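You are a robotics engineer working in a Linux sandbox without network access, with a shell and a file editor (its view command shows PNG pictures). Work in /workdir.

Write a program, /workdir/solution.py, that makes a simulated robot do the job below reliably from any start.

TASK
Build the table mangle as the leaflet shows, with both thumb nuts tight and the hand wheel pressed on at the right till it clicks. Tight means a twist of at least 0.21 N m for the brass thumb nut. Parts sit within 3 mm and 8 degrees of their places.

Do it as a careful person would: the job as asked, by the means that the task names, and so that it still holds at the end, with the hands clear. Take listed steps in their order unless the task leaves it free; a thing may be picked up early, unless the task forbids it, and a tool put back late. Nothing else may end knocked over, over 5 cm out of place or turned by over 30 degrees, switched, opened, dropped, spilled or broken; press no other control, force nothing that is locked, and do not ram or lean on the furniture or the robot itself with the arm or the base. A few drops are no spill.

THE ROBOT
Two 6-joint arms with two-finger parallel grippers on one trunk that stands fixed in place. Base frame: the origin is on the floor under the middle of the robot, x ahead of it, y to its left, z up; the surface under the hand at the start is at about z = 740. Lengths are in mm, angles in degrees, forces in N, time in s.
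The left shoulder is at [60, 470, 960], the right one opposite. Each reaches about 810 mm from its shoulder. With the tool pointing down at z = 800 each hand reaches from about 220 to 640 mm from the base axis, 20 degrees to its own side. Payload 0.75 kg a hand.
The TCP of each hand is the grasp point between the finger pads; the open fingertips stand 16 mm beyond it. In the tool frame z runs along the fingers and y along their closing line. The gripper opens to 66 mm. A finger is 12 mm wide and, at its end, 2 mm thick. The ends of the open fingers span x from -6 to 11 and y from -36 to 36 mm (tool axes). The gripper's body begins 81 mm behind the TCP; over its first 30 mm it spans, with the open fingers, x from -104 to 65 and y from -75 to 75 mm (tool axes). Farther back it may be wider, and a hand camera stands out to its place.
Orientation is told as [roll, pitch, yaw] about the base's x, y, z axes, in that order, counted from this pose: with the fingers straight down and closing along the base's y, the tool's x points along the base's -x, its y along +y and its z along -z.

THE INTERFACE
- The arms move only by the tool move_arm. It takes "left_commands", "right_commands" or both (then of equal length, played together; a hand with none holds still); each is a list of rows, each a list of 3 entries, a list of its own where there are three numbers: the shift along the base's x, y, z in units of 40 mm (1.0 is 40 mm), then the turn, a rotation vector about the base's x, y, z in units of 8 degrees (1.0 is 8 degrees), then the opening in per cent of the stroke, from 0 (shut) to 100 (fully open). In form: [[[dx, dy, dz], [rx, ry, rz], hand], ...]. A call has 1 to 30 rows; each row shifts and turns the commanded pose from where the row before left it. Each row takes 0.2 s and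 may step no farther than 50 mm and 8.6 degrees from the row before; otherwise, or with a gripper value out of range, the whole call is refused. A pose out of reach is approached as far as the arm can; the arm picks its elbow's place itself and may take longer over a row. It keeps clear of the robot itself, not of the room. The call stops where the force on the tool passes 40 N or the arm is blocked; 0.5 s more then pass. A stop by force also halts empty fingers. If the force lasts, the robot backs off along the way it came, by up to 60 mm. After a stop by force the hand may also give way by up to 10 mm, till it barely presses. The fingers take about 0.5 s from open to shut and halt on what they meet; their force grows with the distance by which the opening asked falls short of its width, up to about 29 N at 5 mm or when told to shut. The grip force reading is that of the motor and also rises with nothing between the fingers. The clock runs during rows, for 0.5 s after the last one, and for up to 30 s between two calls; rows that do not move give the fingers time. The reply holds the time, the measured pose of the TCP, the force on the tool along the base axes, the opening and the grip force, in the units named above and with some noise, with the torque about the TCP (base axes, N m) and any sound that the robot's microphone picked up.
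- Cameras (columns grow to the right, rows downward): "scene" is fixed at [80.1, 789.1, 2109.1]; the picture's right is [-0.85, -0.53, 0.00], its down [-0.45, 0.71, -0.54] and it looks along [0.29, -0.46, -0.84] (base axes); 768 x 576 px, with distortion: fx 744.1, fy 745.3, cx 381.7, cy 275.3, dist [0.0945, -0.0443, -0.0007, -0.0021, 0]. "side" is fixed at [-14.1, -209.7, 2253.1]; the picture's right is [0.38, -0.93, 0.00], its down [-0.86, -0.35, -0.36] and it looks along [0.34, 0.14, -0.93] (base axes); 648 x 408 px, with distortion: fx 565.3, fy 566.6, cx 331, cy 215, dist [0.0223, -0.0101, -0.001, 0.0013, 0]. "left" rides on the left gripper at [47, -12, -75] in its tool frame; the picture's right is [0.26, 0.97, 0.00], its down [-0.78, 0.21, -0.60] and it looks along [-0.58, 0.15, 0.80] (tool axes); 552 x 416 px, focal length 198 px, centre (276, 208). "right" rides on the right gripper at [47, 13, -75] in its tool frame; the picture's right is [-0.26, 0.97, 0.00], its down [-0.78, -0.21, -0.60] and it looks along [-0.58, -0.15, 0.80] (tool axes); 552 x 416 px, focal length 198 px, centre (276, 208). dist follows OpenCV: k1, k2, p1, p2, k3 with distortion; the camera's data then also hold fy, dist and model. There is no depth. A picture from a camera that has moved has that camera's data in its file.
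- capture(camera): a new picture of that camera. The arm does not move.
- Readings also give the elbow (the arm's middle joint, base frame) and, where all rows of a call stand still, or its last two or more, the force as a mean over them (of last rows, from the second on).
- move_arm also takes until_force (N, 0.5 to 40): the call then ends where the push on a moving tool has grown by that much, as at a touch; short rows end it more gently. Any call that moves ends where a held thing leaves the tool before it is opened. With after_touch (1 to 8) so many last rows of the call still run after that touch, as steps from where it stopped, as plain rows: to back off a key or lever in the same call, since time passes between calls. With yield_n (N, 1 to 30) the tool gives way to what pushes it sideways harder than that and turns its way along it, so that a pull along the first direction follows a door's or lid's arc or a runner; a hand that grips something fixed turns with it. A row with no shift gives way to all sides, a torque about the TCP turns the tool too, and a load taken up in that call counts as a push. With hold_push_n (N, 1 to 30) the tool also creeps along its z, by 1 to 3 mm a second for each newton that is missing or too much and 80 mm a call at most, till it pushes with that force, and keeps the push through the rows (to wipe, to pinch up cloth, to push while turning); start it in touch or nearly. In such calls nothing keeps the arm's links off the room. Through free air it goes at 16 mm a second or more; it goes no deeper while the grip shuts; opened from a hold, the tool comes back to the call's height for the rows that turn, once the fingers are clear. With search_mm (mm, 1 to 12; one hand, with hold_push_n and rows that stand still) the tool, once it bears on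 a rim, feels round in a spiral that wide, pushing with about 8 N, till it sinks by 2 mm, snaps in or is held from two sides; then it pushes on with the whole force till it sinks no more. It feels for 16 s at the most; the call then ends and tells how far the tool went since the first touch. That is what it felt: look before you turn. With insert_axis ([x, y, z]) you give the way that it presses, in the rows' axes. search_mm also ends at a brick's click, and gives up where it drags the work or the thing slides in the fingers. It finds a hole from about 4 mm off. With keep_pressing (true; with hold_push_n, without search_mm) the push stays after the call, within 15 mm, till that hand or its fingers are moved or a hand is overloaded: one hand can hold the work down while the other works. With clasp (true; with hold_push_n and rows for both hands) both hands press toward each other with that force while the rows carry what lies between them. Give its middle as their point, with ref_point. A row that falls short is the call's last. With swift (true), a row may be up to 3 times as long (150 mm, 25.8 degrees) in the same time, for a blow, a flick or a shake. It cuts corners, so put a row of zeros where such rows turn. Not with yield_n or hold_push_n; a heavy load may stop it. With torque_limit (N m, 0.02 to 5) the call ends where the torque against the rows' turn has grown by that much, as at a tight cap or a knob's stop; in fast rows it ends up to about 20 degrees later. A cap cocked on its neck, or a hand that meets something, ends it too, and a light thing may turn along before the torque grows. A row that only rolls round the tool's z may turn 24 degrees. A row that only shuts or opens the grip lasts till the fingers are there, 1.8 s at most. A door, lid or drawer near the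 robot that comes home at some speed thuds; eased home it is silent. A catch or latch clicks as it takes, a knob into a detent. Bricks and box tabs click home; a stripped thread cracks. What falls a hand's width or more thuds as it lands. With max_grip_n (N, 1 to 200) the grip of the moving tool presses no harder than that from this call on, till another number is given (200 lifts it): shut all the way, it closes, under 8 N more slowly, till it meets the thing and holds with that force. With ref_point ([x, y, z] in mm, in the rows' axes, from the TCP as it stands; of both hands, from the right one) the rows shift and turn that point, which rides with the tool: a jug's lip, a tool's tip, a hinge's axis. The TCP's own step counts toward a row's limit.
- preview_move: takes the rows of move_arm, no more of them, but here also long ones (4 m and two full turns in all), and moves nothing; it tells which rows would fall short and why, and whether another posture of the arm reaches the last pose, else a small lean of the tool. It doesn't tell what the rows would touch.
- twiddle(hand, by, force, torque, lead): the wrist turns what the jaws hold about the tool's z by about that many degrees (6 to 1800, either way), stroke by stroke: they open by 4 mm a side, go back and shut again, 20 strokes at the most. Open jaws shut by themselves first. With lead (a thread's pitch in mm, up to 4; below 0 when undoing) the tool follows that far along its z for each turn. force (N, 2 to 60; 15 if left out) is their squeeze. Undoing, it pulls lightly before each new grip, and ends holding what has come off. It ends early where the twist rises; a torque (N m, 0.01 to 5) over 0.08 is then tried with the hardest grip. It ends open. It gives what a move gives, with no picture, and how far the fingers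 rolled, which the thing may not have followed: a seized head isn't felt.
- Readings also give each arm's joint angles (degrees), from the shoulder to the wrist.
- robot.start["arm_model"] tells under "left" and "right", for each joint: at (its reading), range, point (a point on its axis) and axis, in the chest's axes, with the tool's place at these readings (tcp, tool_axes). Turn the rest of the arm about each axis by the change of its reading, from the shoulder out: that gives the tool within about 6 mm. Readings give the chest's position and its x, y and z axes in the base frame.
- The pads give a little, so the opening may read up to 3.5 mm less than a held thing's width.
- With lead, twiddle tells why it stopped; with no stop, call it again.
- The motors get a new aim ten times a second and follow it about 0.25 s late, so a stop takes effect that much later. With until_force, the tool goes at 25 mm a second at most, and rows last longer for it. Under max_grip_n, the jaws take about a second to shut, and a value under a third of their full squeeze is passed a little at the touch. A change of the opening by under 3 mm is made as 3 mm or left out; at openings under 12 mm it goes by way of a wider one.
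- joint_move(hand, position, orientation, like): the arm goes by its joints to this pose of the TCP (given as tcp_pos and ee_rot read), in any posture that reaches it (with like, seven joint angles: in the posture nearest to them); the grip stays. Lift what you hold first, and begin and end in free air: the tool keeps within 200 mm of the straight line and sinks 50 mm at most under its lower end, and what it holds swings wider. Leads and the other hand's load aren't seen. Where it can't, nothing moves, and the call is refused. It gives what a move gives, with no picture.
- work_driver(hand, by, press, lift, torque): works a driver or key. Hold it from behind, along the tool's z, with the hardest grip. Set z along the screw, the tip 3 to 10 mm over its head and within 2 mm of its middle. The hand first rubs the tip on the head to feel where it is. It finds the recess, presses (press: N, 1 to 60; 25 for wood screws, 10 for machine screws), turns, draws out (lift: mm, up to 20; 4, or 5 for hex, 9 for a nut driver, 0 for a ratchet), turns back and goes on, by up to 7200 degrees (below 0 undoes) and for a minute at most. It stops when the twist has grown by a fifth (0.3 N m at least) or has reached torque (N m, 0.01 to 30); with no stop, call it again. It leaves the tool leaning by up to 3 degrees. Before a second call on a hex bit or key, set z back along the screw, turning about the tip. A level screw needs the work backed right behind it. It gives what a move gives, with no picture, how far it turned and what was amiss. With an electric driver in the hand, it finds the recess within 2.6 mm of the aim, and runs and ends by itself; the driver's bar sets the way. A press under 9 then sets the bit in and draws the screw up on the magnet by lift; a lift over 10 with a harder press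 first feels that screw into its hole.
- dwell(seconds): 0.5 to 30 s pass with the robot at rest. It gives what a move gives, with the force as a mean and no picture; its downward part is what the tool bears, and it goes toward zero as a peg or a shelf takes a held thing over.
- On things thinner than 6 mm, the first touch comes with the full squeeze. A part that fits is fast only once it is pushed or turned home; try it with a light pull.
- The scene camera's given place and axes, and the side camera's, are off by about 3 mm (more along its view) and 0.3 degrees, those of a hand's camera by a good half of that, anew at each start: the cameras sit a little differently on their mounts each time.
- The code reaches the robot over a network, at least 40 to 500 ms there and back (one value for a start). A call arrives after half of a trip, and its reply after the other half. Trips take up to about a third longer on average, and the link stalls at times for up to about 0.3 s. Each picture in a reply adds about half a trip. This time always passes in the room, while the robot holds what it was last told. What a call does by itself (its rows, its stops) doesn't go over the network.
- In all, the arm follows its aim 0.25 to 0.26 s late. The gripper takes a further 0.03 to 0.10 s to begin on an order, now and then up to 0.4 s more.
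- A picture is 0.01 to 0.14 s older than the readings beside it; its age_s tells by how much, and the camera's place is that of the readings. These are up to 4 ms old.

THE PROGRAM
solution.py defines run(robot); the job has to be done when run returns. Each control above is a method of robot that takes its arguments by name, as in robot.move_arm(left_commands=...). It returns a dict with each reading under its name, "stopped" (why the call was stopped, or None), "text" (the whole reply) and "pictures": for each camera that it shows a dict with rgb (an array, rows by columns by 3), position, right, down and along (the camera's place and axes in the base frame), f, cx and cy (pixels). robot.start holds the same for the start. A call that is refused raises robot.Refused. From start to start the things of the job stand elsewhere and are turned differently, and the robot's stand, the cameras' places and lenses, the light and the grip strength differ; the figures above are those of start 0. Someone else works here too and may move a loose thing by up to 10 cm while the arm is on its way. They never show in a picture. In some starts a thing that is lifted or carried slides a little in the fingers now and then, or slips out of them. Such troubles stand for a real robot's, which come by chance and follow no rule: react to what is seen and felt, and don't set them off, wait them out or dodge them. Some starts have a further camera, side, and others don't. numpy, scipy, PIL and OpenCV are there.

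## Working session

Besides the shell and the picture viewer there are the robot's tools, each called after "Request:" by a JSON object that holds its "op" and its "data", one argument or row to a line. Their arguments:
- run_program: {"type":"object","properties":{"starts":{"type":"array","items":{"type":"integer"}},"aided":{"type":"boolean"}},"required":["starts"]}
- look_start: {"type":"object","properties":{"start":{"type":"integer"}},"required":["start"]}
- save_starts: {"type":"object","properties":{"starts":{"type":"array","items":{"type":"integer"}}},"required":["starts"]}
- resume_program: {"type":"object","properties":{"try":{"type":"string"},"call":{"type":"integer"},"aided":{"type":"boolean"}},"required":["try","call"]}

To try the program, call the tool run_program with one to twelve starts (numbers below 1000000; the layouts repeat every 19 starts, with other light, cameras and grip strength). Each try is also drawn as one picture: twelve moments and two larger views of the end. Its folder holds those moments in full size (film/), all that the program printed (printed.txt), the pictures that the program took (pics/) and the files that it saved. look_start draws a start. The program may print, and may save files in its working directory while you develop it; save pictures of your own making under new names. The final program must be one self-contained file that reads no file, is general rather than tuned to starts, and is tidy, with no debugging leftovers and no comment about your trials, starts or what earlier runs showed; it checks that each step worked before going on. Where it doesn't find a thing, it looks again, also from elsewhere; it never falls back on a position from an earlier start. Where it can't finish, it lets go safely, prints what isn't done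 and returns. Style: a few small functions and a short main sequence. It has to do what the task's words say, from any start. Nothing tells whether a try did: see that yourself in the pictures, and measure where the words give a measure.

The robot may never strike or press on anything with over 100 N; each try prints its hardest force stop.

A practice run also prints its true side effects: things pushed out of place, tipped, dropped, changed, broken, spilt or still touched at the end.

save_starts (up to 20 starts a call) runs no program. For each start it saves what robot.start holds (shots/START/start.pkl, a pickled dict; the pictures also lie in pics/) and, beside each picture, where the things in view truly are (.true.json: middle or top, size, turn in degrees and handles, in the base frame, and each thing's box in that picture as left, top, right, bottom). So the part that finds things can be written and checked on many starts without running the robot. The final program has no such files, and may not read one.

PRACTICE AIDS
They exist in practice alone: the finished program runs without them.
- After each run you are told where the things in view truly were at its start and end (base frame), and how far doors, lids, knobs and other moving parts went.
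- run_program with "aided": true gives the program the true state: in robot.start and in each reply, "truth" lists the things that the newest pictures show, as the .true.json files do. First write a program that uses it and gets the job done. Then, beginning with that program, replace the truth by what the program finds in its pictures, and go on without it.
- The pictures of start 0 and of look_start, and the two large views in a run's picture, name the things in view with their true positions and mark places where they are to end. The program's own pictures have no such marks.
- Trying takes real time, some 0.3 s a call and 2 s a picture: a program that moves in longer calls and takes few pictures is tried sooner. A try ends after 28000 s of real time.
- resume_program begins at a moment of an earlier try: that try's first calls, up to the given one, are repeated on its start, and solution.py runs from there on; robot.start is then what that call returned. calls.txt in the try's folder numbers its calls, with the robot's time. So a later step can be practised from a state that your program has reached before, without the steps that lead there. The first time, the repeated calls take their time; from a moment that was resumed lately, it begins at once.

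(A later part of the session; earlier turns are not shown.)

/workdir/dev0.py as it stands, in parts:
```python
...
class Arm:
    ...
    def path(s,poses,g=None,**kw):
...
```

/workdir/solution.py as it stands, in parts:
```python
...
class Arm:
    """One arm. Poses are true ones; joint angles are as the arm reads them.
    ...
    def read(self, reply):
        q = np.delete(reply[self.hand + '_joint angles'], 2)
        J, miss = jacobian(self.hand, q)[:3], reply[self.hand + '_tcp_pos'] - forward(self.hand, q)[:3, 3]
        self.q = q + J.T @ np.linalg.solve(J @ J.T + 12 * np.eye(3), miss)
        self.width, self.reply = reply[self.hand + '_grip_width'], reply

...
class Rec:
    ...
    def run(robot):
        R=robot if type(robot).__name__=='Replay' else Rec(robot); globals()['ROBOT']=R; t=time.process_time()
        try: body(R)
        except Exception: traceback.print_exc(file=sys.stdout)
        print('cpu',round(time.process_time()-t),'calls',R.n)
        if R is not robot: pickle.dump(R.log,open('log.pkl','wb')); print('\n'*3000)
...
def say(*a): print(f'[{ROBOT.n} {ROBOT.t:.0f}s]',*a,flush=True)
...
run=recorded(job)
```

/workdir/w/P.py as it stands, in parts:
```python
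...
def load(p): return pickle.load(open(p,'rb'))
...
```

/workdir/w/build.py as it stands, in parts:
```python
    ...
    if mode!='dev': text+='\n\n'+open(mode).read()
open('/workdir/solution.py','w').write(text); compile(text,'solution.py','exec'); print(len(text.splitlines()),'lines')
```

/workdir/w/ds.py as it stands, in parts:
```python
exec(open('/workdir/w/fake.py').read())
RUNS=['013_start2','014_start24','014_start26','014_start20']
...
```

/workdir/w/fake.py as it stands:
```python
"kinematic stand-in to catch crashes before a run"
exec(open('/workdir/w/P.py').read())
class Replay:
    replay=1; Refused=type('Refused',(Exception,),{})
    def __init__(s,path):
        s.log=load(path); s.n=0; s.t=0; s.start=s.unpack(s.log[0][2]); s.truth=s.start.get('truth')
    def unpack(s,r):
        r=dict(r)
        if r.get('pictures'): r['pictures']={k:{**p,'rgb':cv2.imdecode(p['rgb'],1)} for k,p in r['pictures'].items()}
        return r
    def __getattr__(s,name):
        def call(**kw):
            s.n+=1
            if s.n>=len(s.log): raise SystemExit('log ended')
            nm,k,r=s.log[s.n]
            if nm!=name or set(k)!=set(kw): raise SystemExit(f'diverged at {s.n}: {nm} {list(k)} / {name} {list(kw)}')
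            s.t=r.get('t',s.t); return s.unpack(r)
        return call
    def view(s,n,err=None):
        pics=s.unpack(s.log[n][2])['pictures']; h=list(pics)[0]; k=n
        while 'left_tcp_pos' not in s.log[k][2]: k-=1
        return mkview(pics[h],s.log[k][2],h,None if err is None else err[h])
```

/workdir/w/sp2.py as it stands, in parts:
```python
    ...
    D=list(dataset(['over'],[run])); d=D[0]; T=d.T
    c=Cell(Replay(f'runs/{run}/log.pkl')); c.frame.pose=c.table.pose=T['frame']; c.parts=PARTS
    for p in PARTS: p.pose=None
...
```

View /workdir/runs/015_start20/sheet_0.jpg

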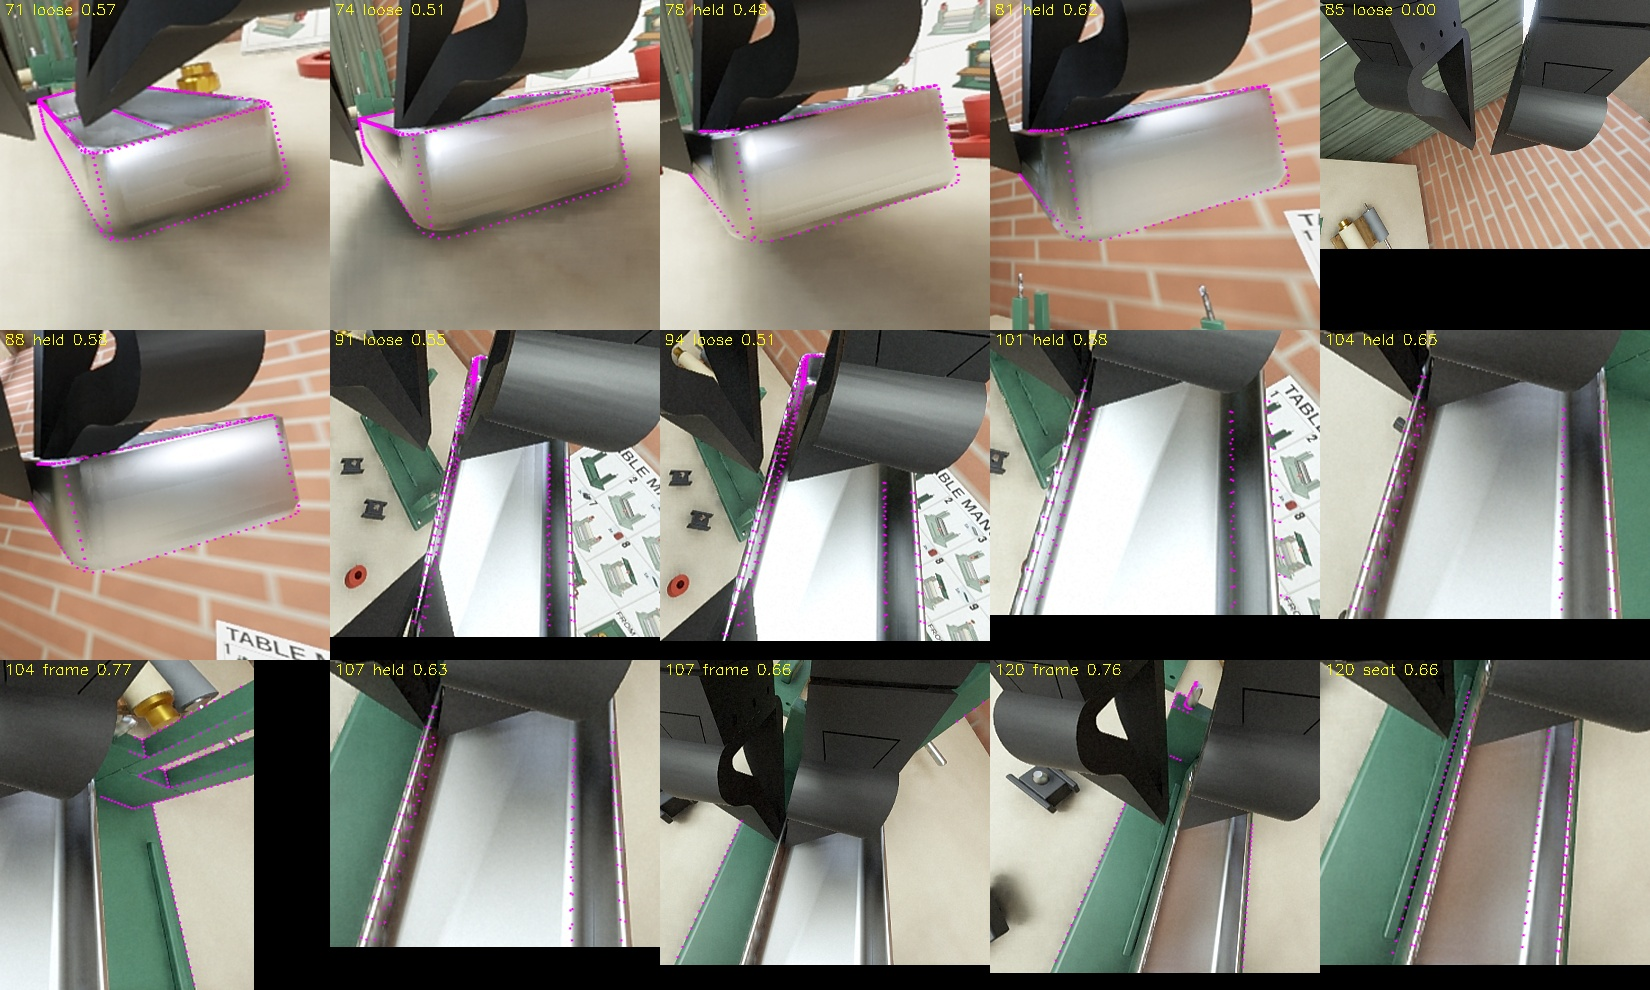

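View /workdir/runs/015_start20/sheet_1.jpg

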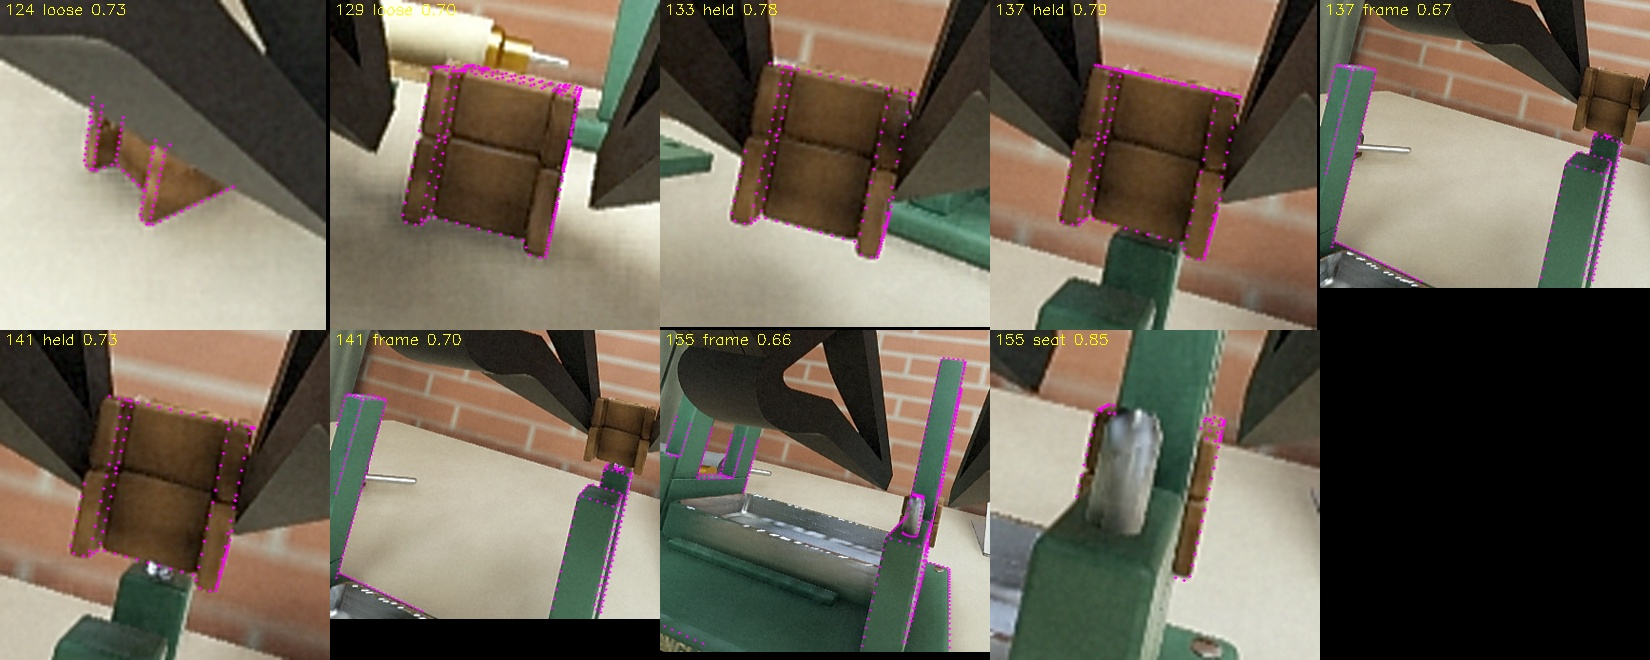

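```bash
cd /workdir && cat > w/rp.py <<'E'
"replay a run with its own solution.py; usage: rp.py run [patchfile]"
import sys,os,pickle,cv2,types
run_dir='/workdir/runs/'+sys.argv[1]; os.makedirs('/tmp/rp',exist_ok=True); os.chdir('/tmp/rp')
exec(compile(open(run_dir+'/solution.py').read(),'solution.py','exec'))
_f=open('/workdir/w/fake.py').read(); load=lambda p:pickle.load(open(p,'rb')); exec(_f[_f.index('class Replay'):])
if len(sys.argv)>2: exec(open('/workdir/'+sys.argv[2]).read())
run(Replay(run_dir+'/log.pkl'))
E
cat > w/p_drive.py <<'E'
_d=Arm.drive
def drive(self,path,learn=True,**o):
    q0,w0=self.q.copy(),self.wound.copy(); _d(self,path,learn,**o)
    with np.printoptions(precision=2): say('   drive',self.hand[0],len(path),'q',np.round(self.q),'asked',path[-1]-q0,'left',path[-1]-self.q,'wound',self.wound,'F',self.reply[self.hand+'_ft_force'])
Arm.drive=drive
E
python w/rp.py 015_start20 w/p_drive.py > /tmp/o.txt; grep -m1 frame /tmp/o.txt; sed -n '/^\[78 /,$p' /tmp/o.txt | grep -v " sd " | cut -c1-250 | head -70
```

```text
[56 153s] frame [590.4 146.6 739.9   0.    0.   -0.4] 17 [array([ 0.7, -0. ,  0.2, -1.4, -0.9,  5. , -1.2,  0. , -0.6, -0.1,  0. ,  0. , -0.2, -1.3, -0.1]), array([ 0.2,  0. ,  0.2, -1.7,  0.5, -0.6, -0.1, -0.1,  0.8, -0.3,  0.1,  0.1,  0.2,  1.3,  0.2])] [array([0.9, 8. , 2.6, 2. , 2.9, 1.4]), array([1.2, 8.3, 3.5, 1.4, 2.4, 1.5])]
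[78 219s] pass:r c1.0 w1 t80 az44v L24 z266 >pass:l c0.5 w1 t23 az10v L35 z266
[79 226s]    drive r 21 q [ 67.  24. 103.  47. -34. -50.] asked [ 42.44  -6.23 -29.07 105.91   9.65 -69.29] left [ 0.25 -1.35  0.56 -0.11 -0.37  1.21] wound [ 0.12 -0.83 -0.35  0.14  0.24 -0.13] F [-0.8, -0.5, -3.6]
[80 227s]    drive r 1 q [ 67.  23. 104.  47. -35. -49.] asked [ 0.29 -1.31  0.49  0.18 -0.4   0.92] left [ 0.05 -0.16  0.21  0.09  0.51 -0.38] wound [ 0.14 -0.91  0.45  0.19 -0.01 -0.04] F [1.2, 2.3, -2.1]
[84 236s]    drive l 46 q [-47. -32.  52.  52.  98.  33.] asked [ 57.52  31.08 -12.58 -20.72 -13.19 101.92] left [104.39  54.7    9.3  -72.13  -9.86  68.72] wound [0.25 1.14 0.45 0.08 0.21 0.11] F [-0.6, -0.7, -1.8]
the drip pan was not where it had been
[85 236s] pass:r c0.9 w1 t81 az31v L36 z297 >pass:l c0.4 w1 t33 az-19v L50 z297
[86 241s]    drive l 15 q [  1. -11.  76.   0. 100.  -0.] asked [ 47.18  22.19  23.07 -52.01   1.67 -32.6 ] left [-1.07  1.09 -1.42 -0.28  0.39  0.5 ] wound [ 0.07  0.81  0.2  -0.21  0.3  -0.13] F [0.6, -0.3, 1.3]
[87 243s]    drive r 7 q [ 71.  16. 108.  67. -45. -78.] asked [  4.85  -5.83   4.35  20.36 -10.73 -29.04] left [ 0.26  0.43 -0.09  0.65 -0.33 -0.04] wound [ 0.12 -0.81  0.35  0.21 -0.26 -0.16] F [1.9, 2.8, -1.9]
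[90 249s]    drive l 16 q [ 61.  15.  73. -22.  70. 100.] asked [ 58.78  24.87  -2.76 -21.1  -31.91 100.45] left [-0.97 -1.48  0.97  1.18 -1.92 -0.45] wound [ 0.09  0.79 -0.25 -0.2  -0.31  0.14] F [-1.3, 2.3, -1.2]
[92 250s]    drive l 1 q [ 60.  14.  73. -22.  68. 102.] asked [-0.47 -1.36  0.91  0.13 -1.27  0.8 ] left [ 0.05  0.06  0.36  0.13  0.28 -0.6 ] wound [-0.06 -0.78  0.43  0.22 -0.15 -0.15] F [2.0, -2.7, 0.7]
[92 250s] settle [-1.4  1.3 -3.7  0.5  0.1 -0.5]
[93 251s]    drive l 5 q [ 59.  17.  75. -22.  63. 102.] asked [-1.66  3.    1.93 -0.03 -4.9  -0.27] left [-0.03  0.24 -0.25  0.09  0.1   0.03] wound [-0.1   0.86  0.11 -0.17 -0.24 -0.13] F [-0.9, -0.5, 1.5]
[93 251s] glide [ 0.5 -0.7 -0.8  0.   0.1  0.1]
[95 252s]    drive l 1 q [ 59.  17.  75. -22.  63. 102.] asked [-0.12  0.53 -0.11 -0.14 -0.34  0.35] left [-0.14  0.09 -0.07  0.06  0.01 -0.15] wound [-0.15  0.85 -0.31 -0.17 -0.29  0.04] F [-2.0, 2.2, 1.3]
[95 252s] settle [ 1.1  0.4 -0.5  0.1  0.   0.1]
[96 254s] width 2.2 1.2 33.6 [ 0.4  0.7 -0.9  0.3  0.1  0.1]
[98 257s]    drive r 6 q [ 76.  11. 114.  69. -49. -79.] asked [ 4.09 -5.23  6.5   2.51 -3.57 -0.22] left [ 0.02  0.27  0.45  0.42 -0.07 -0.12] wound [ 0.12 -0.74  0.52  0.32 -0.27 -0.2 ] F [0.6, 2.1, -1.1]
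[100 267s]    drive r 44 q [  0.  -9.  73.  -1. 101.   1.] asked [-75.57 -20.85 -39.1  -69.1  148.93  79.1 ] left [-0.49 -1.18  2.2   0.51 -1.21 -1.4 ] wound [ 0.12  0.82 -0.34  0.14 -0.25  0.15] F [-1.4, 0.5, -3.3]
[101 267s] put:l c2.2 w1 t17 az-20^ L19 z18
[103 275s]    drive l 31 q [ 40.  29.  99.  -9.  38. 132.] asked [-19.39  12.93  21.84  14.45 -24.68  28.37] left [-0.33  0.52 -1.47  1.26 -0.18 -1.73] wound [-0.09  0.82 -0.39  0.29 -0.31 -0.33] F [-2.7, 2.0, -0.7]
[105 276s]    drive l 1 q [ 39.  29.  99. -10.  34. 133.] asked [-0.   -0.32  1.04 -1.47 -4.27  0.75] left [ 0.17 -0.16  0.42 -0.18 -0.19  0.15] wound [-0.01 -0.83  0.44 -0.29 -0.38  0.22] F [3.5, -2.2, -1.5]
[106 280s]    drive l 14 q [ 32.  46.  76.  -5.  40. 121.] asked [ -7.05  16.14 -23.25   4.87   5.57 -11.37] left [-0.03 -0.19 -0.38 -0.23 -0.14  0.13] wound [-0.09  0.78 -0.33  0.18  0.28 -0.12] F [-2.4, 2.8, -0.2]
[108 281s]    drive l 1 q [ 32.  46.  76.  -6.  39. 122.] asked [-0.17  0.42 -1.17 -0.57 -0.13  0.23] left [ 0.11  0.11 -0.34  0.13  0.49 -0.07] wound [-0.04  0.85 -0.45 -0.14 -0.05  0.1 ] F [-2.8, 2.6, -0.4]
[109 281s]    drive l 1 q [ 32.  46.  75.  -6.  40. 122.] asked [ 0.14  0.13 -0.36  0.    0.5   0.07] left [ 0.04  0.05 -0.15  0.3   0.   -0.43] wound [ 0.11  0.83 -0.36  0.08  0.3  -0.15] F [-2.3, 3.1, -0.2]
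[110 282s]    drive l 1 q [ 32.  46.  75.  -6.  40. 122.] asked [ 0.07  0.07 -0.21  0.19  0.1  -0.3 ] left [ 0.1   0.05 -0.13 -0.1  -0.01 -0.  ] wound [ 0.15  0.81 -0.36  0.13  0.29 -0.14] F [-2.2, 2.8, 0.0]
[111 283s]    drive l 1 q [ 32.  46.  75.  -6.  40. 122.] asked [ 0.08  0.05 -0.16 -0.02  0.03 -0.1 ] left [ 0.13 -0.08 -0.04 -0.02  0.05  0.1 ] wound [ 0.14  0.74 -0.29  0.04  0.19 -0.06] F [-3.3, 4.0, 0.3]
[112 284s]    drive l 1 q [ 32.  46.  75.  -6.  40. 121.] asked [ 0.13 -0.08 -0.06  0.01  0.07  0.06] left [ 0.14 -0.1   0.13 -0.09 -0.16  0.16] wound [ 0.18 -0.77 -0.05 -0.01  0.17  0.22] F [1.5, 1.1, -2.8]
[113 285s]    drive l 1 q [ 32.  46.  75.  -6.  40. 121.] asked [ 0.13 -0.08  0.08 -0.06 -0.1   0.12] left [ 0.13 -0.08  0.08 -0.06 -0.1   0.12] wound [ 0.18 -0.76  0.31 -0.24 -0.35  0.23] F [0.2, 0.1, -1.3]
[114 285s]    drive l 1 q [ 32.  46.  75.  -7.  39. 122.] asked [ 0.13 -0.08  0.08 -0.06 -0.1   0.12] left [ 0.17 -0.06  0.05  0.45  0.4  -0.08] wound [ 0.2  -0.76  0.29  0.16  0.02  0.07] F [2.2, 0.3, -1.9]
[114 285s] settle [-2.7 -1.3 -0.5 -0.1  0.5  0. ]
[115 287s]    drive l 4 q [ 32.  47.  75.  -7.  37. 122.] asked [ 0.18  1.48  0.1   0.14 -1.2   0.31] left [ 0.23  0.5  -0.34  0.23  0.67 -0.39] wound [ 0.32  1.3  -0.12  0.43  0.37 -0.25] F [-0.7, 2.4, 0.1]
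[115 287s] enter 14 [-3.1 -1.3 -2.6  0.5  0.7 -0.4] [-0.7, 2.4, 0.1]
[116 288s]    drive l 2 q [ 32.  47.  75.  -6.  38. 122.] asked [ 0.23  0.62 -0.34  0.21  0.56 -0.36] left [ 0.22  0.58 -0.3   0.1   0.39 -0.06] wound [ 0.3   1.38 -0.56  0.31  0.69 -0.2 ] F [-1.5, 2.0, 1.4]
[116 288s] enter 15.0 [-2.5 -1.2 -2.1  0.3  0.6 -0.2] [-1.5, 2.0, 1.4]
[117 289s]    drive l 1 q [ 32.  47.  75.  -6.  38. 122.] asked [0. 0. 0. 0. 0. 0.] left [ 0.03  0.02  0.03 -0.19 -0.08  0.3 ] wound [ 0.08  0.41 -0.1  -0.09  0.06  0.23] F [-0.2, 1.2, -1.4]
[119 292s]    drive l 6 q [ 33.  41.  79.  -6.  40. 122.] asked [ 0.37 -6.48  4.5   0.13  2.    0.08] left [-0.14 -0.18  0.92 -0.17 -0.68  0.38] wound [ 0.06 -0.82  0.82  0.12 -0.06  0.34] F [3.9, -2.8, -2.5]
[120 292s] seated True
[120 292s] == SNAP 1
[120 292s] ===== bearing -1
[120 292s] take:l c1.0 w25 t54 az19v L30 z-1
[123 305s]    drive l 41 q [ 51.  27. 104. 140. -35. -62.] asked [  27.48   -7.09   42.08  106.25  -93.1  -158.28] left [  9.57   6.88  17.35 -40.25 -17.54  25.92] wound [ 0.1   0.81 -0.22 -0.34 -0.31  0.26] F [-1.2, 2.0, 0.4]
[125 307s]    drive l 1 q [ 57.  27. 118. 104. -45. -49.] asked [  6.75   0.22  14.74 -36.71 -10.98  14.75] left [ 0.33  0.17  0.34 -0.72 -0.9   1.35] wound [ 0.09  0.8   0.27 -0.25 -0.31  0.26] F [0.5, -0.6, -1.0]
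[126 307s]    drive l 1 q [ 60.  31. 122. 101. -52. -39.] asked [ 2.41  5.04  3.42 -3.62 -6.42 10.04] left [-0.09  1.12 -0.55  0.29 -0.13  0.14] wound [ 0.07  1.05  0.11 -0.12 -0.32  0.19] F [0.3, -0.4, 1.1]
[127 308s]    drive l 1 q [ 60.  33. 122. 100. -53. -37.] asked [ 0.26  2.61 -0.82 -0.3  -0.75  2.31] left [-0.02  0.03 -0.37  0.08  0.38  0.11] wound [ 0.08  0.81 -0.45 -0.16 -0.11  0.2 ] F [-1.6, 1.7, 0.7]
[127 308s] settle [ 0.9 -3.  -1.2 -0.6 -0.3  0.1]
[128 310s]    drive l 5 q [ 55.  38. 119.  95. -51. -34.] asked [-4.6   4.77 -2.87 -5.87  2.1   2.94] left [-0.08 -0.12  0.07 -0.45 -0.2   0.74] wound [-0.11  0.75 -0.23 -0.46  0.23  0.58] F [-1.5, 1.6, 2.1]
[128 310s] glide [ 1.2  0.   1.6 -0.4 -0.5  0.2]
[130 311s]    drive l 1 q [ 55.  38. 119.  93. -50. -34.] asked [-0.75  0.2  -0.08 -1.78  0.44  0.7 ] left [ 0.02 -0.03  0.02  0.12 -0.09 -0.1 ] wound [-0.07  0.78 -0.25 -0.12  0.24  0.07] F [-0.1, 0.8, 2.2]
[130 311s] settle [-0.1  0.3  0.2 -0.1 -0.2 -0.1]
[131 312s] width 24.4 25 33.1 [-0.   0.6  1.   0.1 -0.2  0. ]
[132 314s]    drive l 4 q [ 55.  33. 120.  96. -50. -39.] asked [ 0.   -5.38  1.27  3.35 -0.21 -5.3 ] left [ 0.03  0.11  0.36 -0.25  0.1   0.6 ] wound [-0.02 -0.77  0.44  0.05 -0.26  0.25] F [0.3, -1.6, -2.7]
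[133 314s] put:l c1.0 w25 t57 az0v L11 z49
[136 335s]    drive l 89 q [ 49.  46.  58. -56.  51.  75.] asked [  -4.96   11.71  -60.18 -152.99  100.56  114.12] left [ 0.09 -1.27  1.13 -0.58 -0.24  0.12] wound [ 0.09  0.79  0.27 -0.21  0.29  0.14] F [0.1, 0.2, 1.9]
[138 336s]    drive l 1 q [ 49.  45.  59. -56.  50.  74.] asked [ 0.07 -1.32  0.94 -0.05 -0.08 -0.07] left [ 0.06 -0.75  0.39 -0.14  0.27  0.53] wound [ 0.09 -1.05  0.45 -0.07 -0.17  0.12] F [3.1, -3.7, -0.6]
[139 337s]    drive l 1 q [ 49.  45.  59. -56.  50.  74.] asked [ 0.02 -0.84  0.53 -0.11  0.11  0.49] left [ 0.06 -0.01  0.02 -0.11  0.09  0.39] wound [ 0.09 -0.8   0.27 -0.24  0.31  0.4 ] F [4.3, -4.5, -1.2]
[140 338s]    drive l 2 q [ 50.  45.  61. -58.  49.  77.] asked [ 0.04  0.55  1.33 -1.61 -1.08  2.59] left [-0.09  0.58 -0.46  0.3   0.32 -0.31] wound [ 0.06  1.02 -0.07 -0.02 -0.13 -0.08] F [0.4, -0.7, 0.7]
[142 339s]    drive l 1 q [ 50.  45.  62. -59.  49.  78.] asked [ 0.    0.73  0.2  -0.59 -0.01  0.63] left [ 0.01  0.27 -0.42  0.3   0.1  -0.37] wound [ 0.03  0.96 -0.07  0.01 -0.08 -0.14] F [-0.7, 0.2, 0.7]
[143 340s]    drive l 1 q [ 50.  45.  62. -59.  49.  78.] asked [ 0.03  0.26 -0.29 -0.01  0.03 -0.02] left [ 0.01  0.07 -0.38 -0.11 -0.05  0.18] wound [ 0.07  0.84 -0.46 -0.03  0.01  0.06] F [-1.3, 2.4, 0.7]
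[144 340s]    drive l 1 q [ 50.  45.  62. -59.  49.  78.] asked [ 0.01  0.09 -0.42 -0.06 -0.01  0.12] left [-0.08  0.08 -0.34  0.24 -0.03 -0.08] wound [ 0.01  0.84 -0.54 -0.01 -0.02  0.07] F [-2.7, 3.5, -0.2]
[145 341s]    drive l 1 q [ 50.  45.  62. -59.  49.  78.] asked [-0.07  0.08 -0.31  0.17 -0.03 -0.01] left [-0.05  0.01 -0.19 -0.12 -0.03 -0.01] wound [-0.11  0.8  -0.42  0.1  -0.04  0.03] F [-2.3, 3.1, 0.6]
[146 342s]    drive l 1 q [ 50.  45.  62. -59.  49.  79.] asked [-0.05  0.02 -0.23 -0.07  0.   -0.06] left [-0.05  0.03 -0.22  0.34  0.01 -0.56] wound [-0.11  0.43 -0.43  0.08 -0.01 -0.45] F [-0.4, 0.8, 0.4]
[146 342s] settle [ 0.4 -0.2  0.4  0.1  0.1 -0.1]
[147 344s]    drive l 4 q [ 49.  46.  62. -61.  48.  80.] asked [-0.05  1.08  0.58 -1.13 -0.87  1.62] left [ 0.15  0.39 -0.05  0.76  0.1  -0.28] wound [ 0.06  1.19  0.21  0.56 -0.2  -0.14] F [1.5, -0.3, 2.9]
[147 344s] enter 14 [-2.5 -1.1 -5.9  0.1  0.8  0. ] [1.5, -0.3, 2.9]
[148 348s]    drive l 18 q [ 49.  46.  62. -60.  48.  80.] asked [ 0.15  0.39 -0.05  0.76  0.1  -0.28] left [ 0.16 -0.13  0.46  0.06 -0.09  0.32] wound [ 0.25 -0.93  0.72 -0.14  0.21  0.46] F [6.0, -5.4, -2.2]
[148 348s] enter 14 [-2.3 -0.6 -1.8 -0.1  0.2 -0. ] [6.0, -5.4, -2.2]
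[149 351s]    drive l 14 q [ 49.  56.  64. -72.  43.  96.] asked [  0.14  10.71   1.62 -11.14  -4.77  16.05] left [ 0.21  1.12 -0.7   0.94  0.21 -0.55] wound [ 0.3   1.91 -0.96  0.74 -0.08 -0.41] F [3.3, -1.8, 3.5]
[149 351s] enter 122.5 [-2.8 -0.8 -7.1  0.4  0.9  0.1] [3.3, -1.8, 3.5]
[150 356s]    drive l 18 q [ 49.  56.  64. -73.  43.  96.] asked [ 0.21  1.12 -0.7   0.94  0.21 -0.55] left [ 0.16  0.82 -0.59  1.14  0.13 -0.45] wound [ 0.25  0.02 -0.33  0.94  0.42 -0.31] F [10.8, -8.8, -2.9]
[150 356s] enter 122.5 [-2.5 -0.9 -4.8 -0.   0.9  0.3] [10.8, -8.8, -2.9]
```

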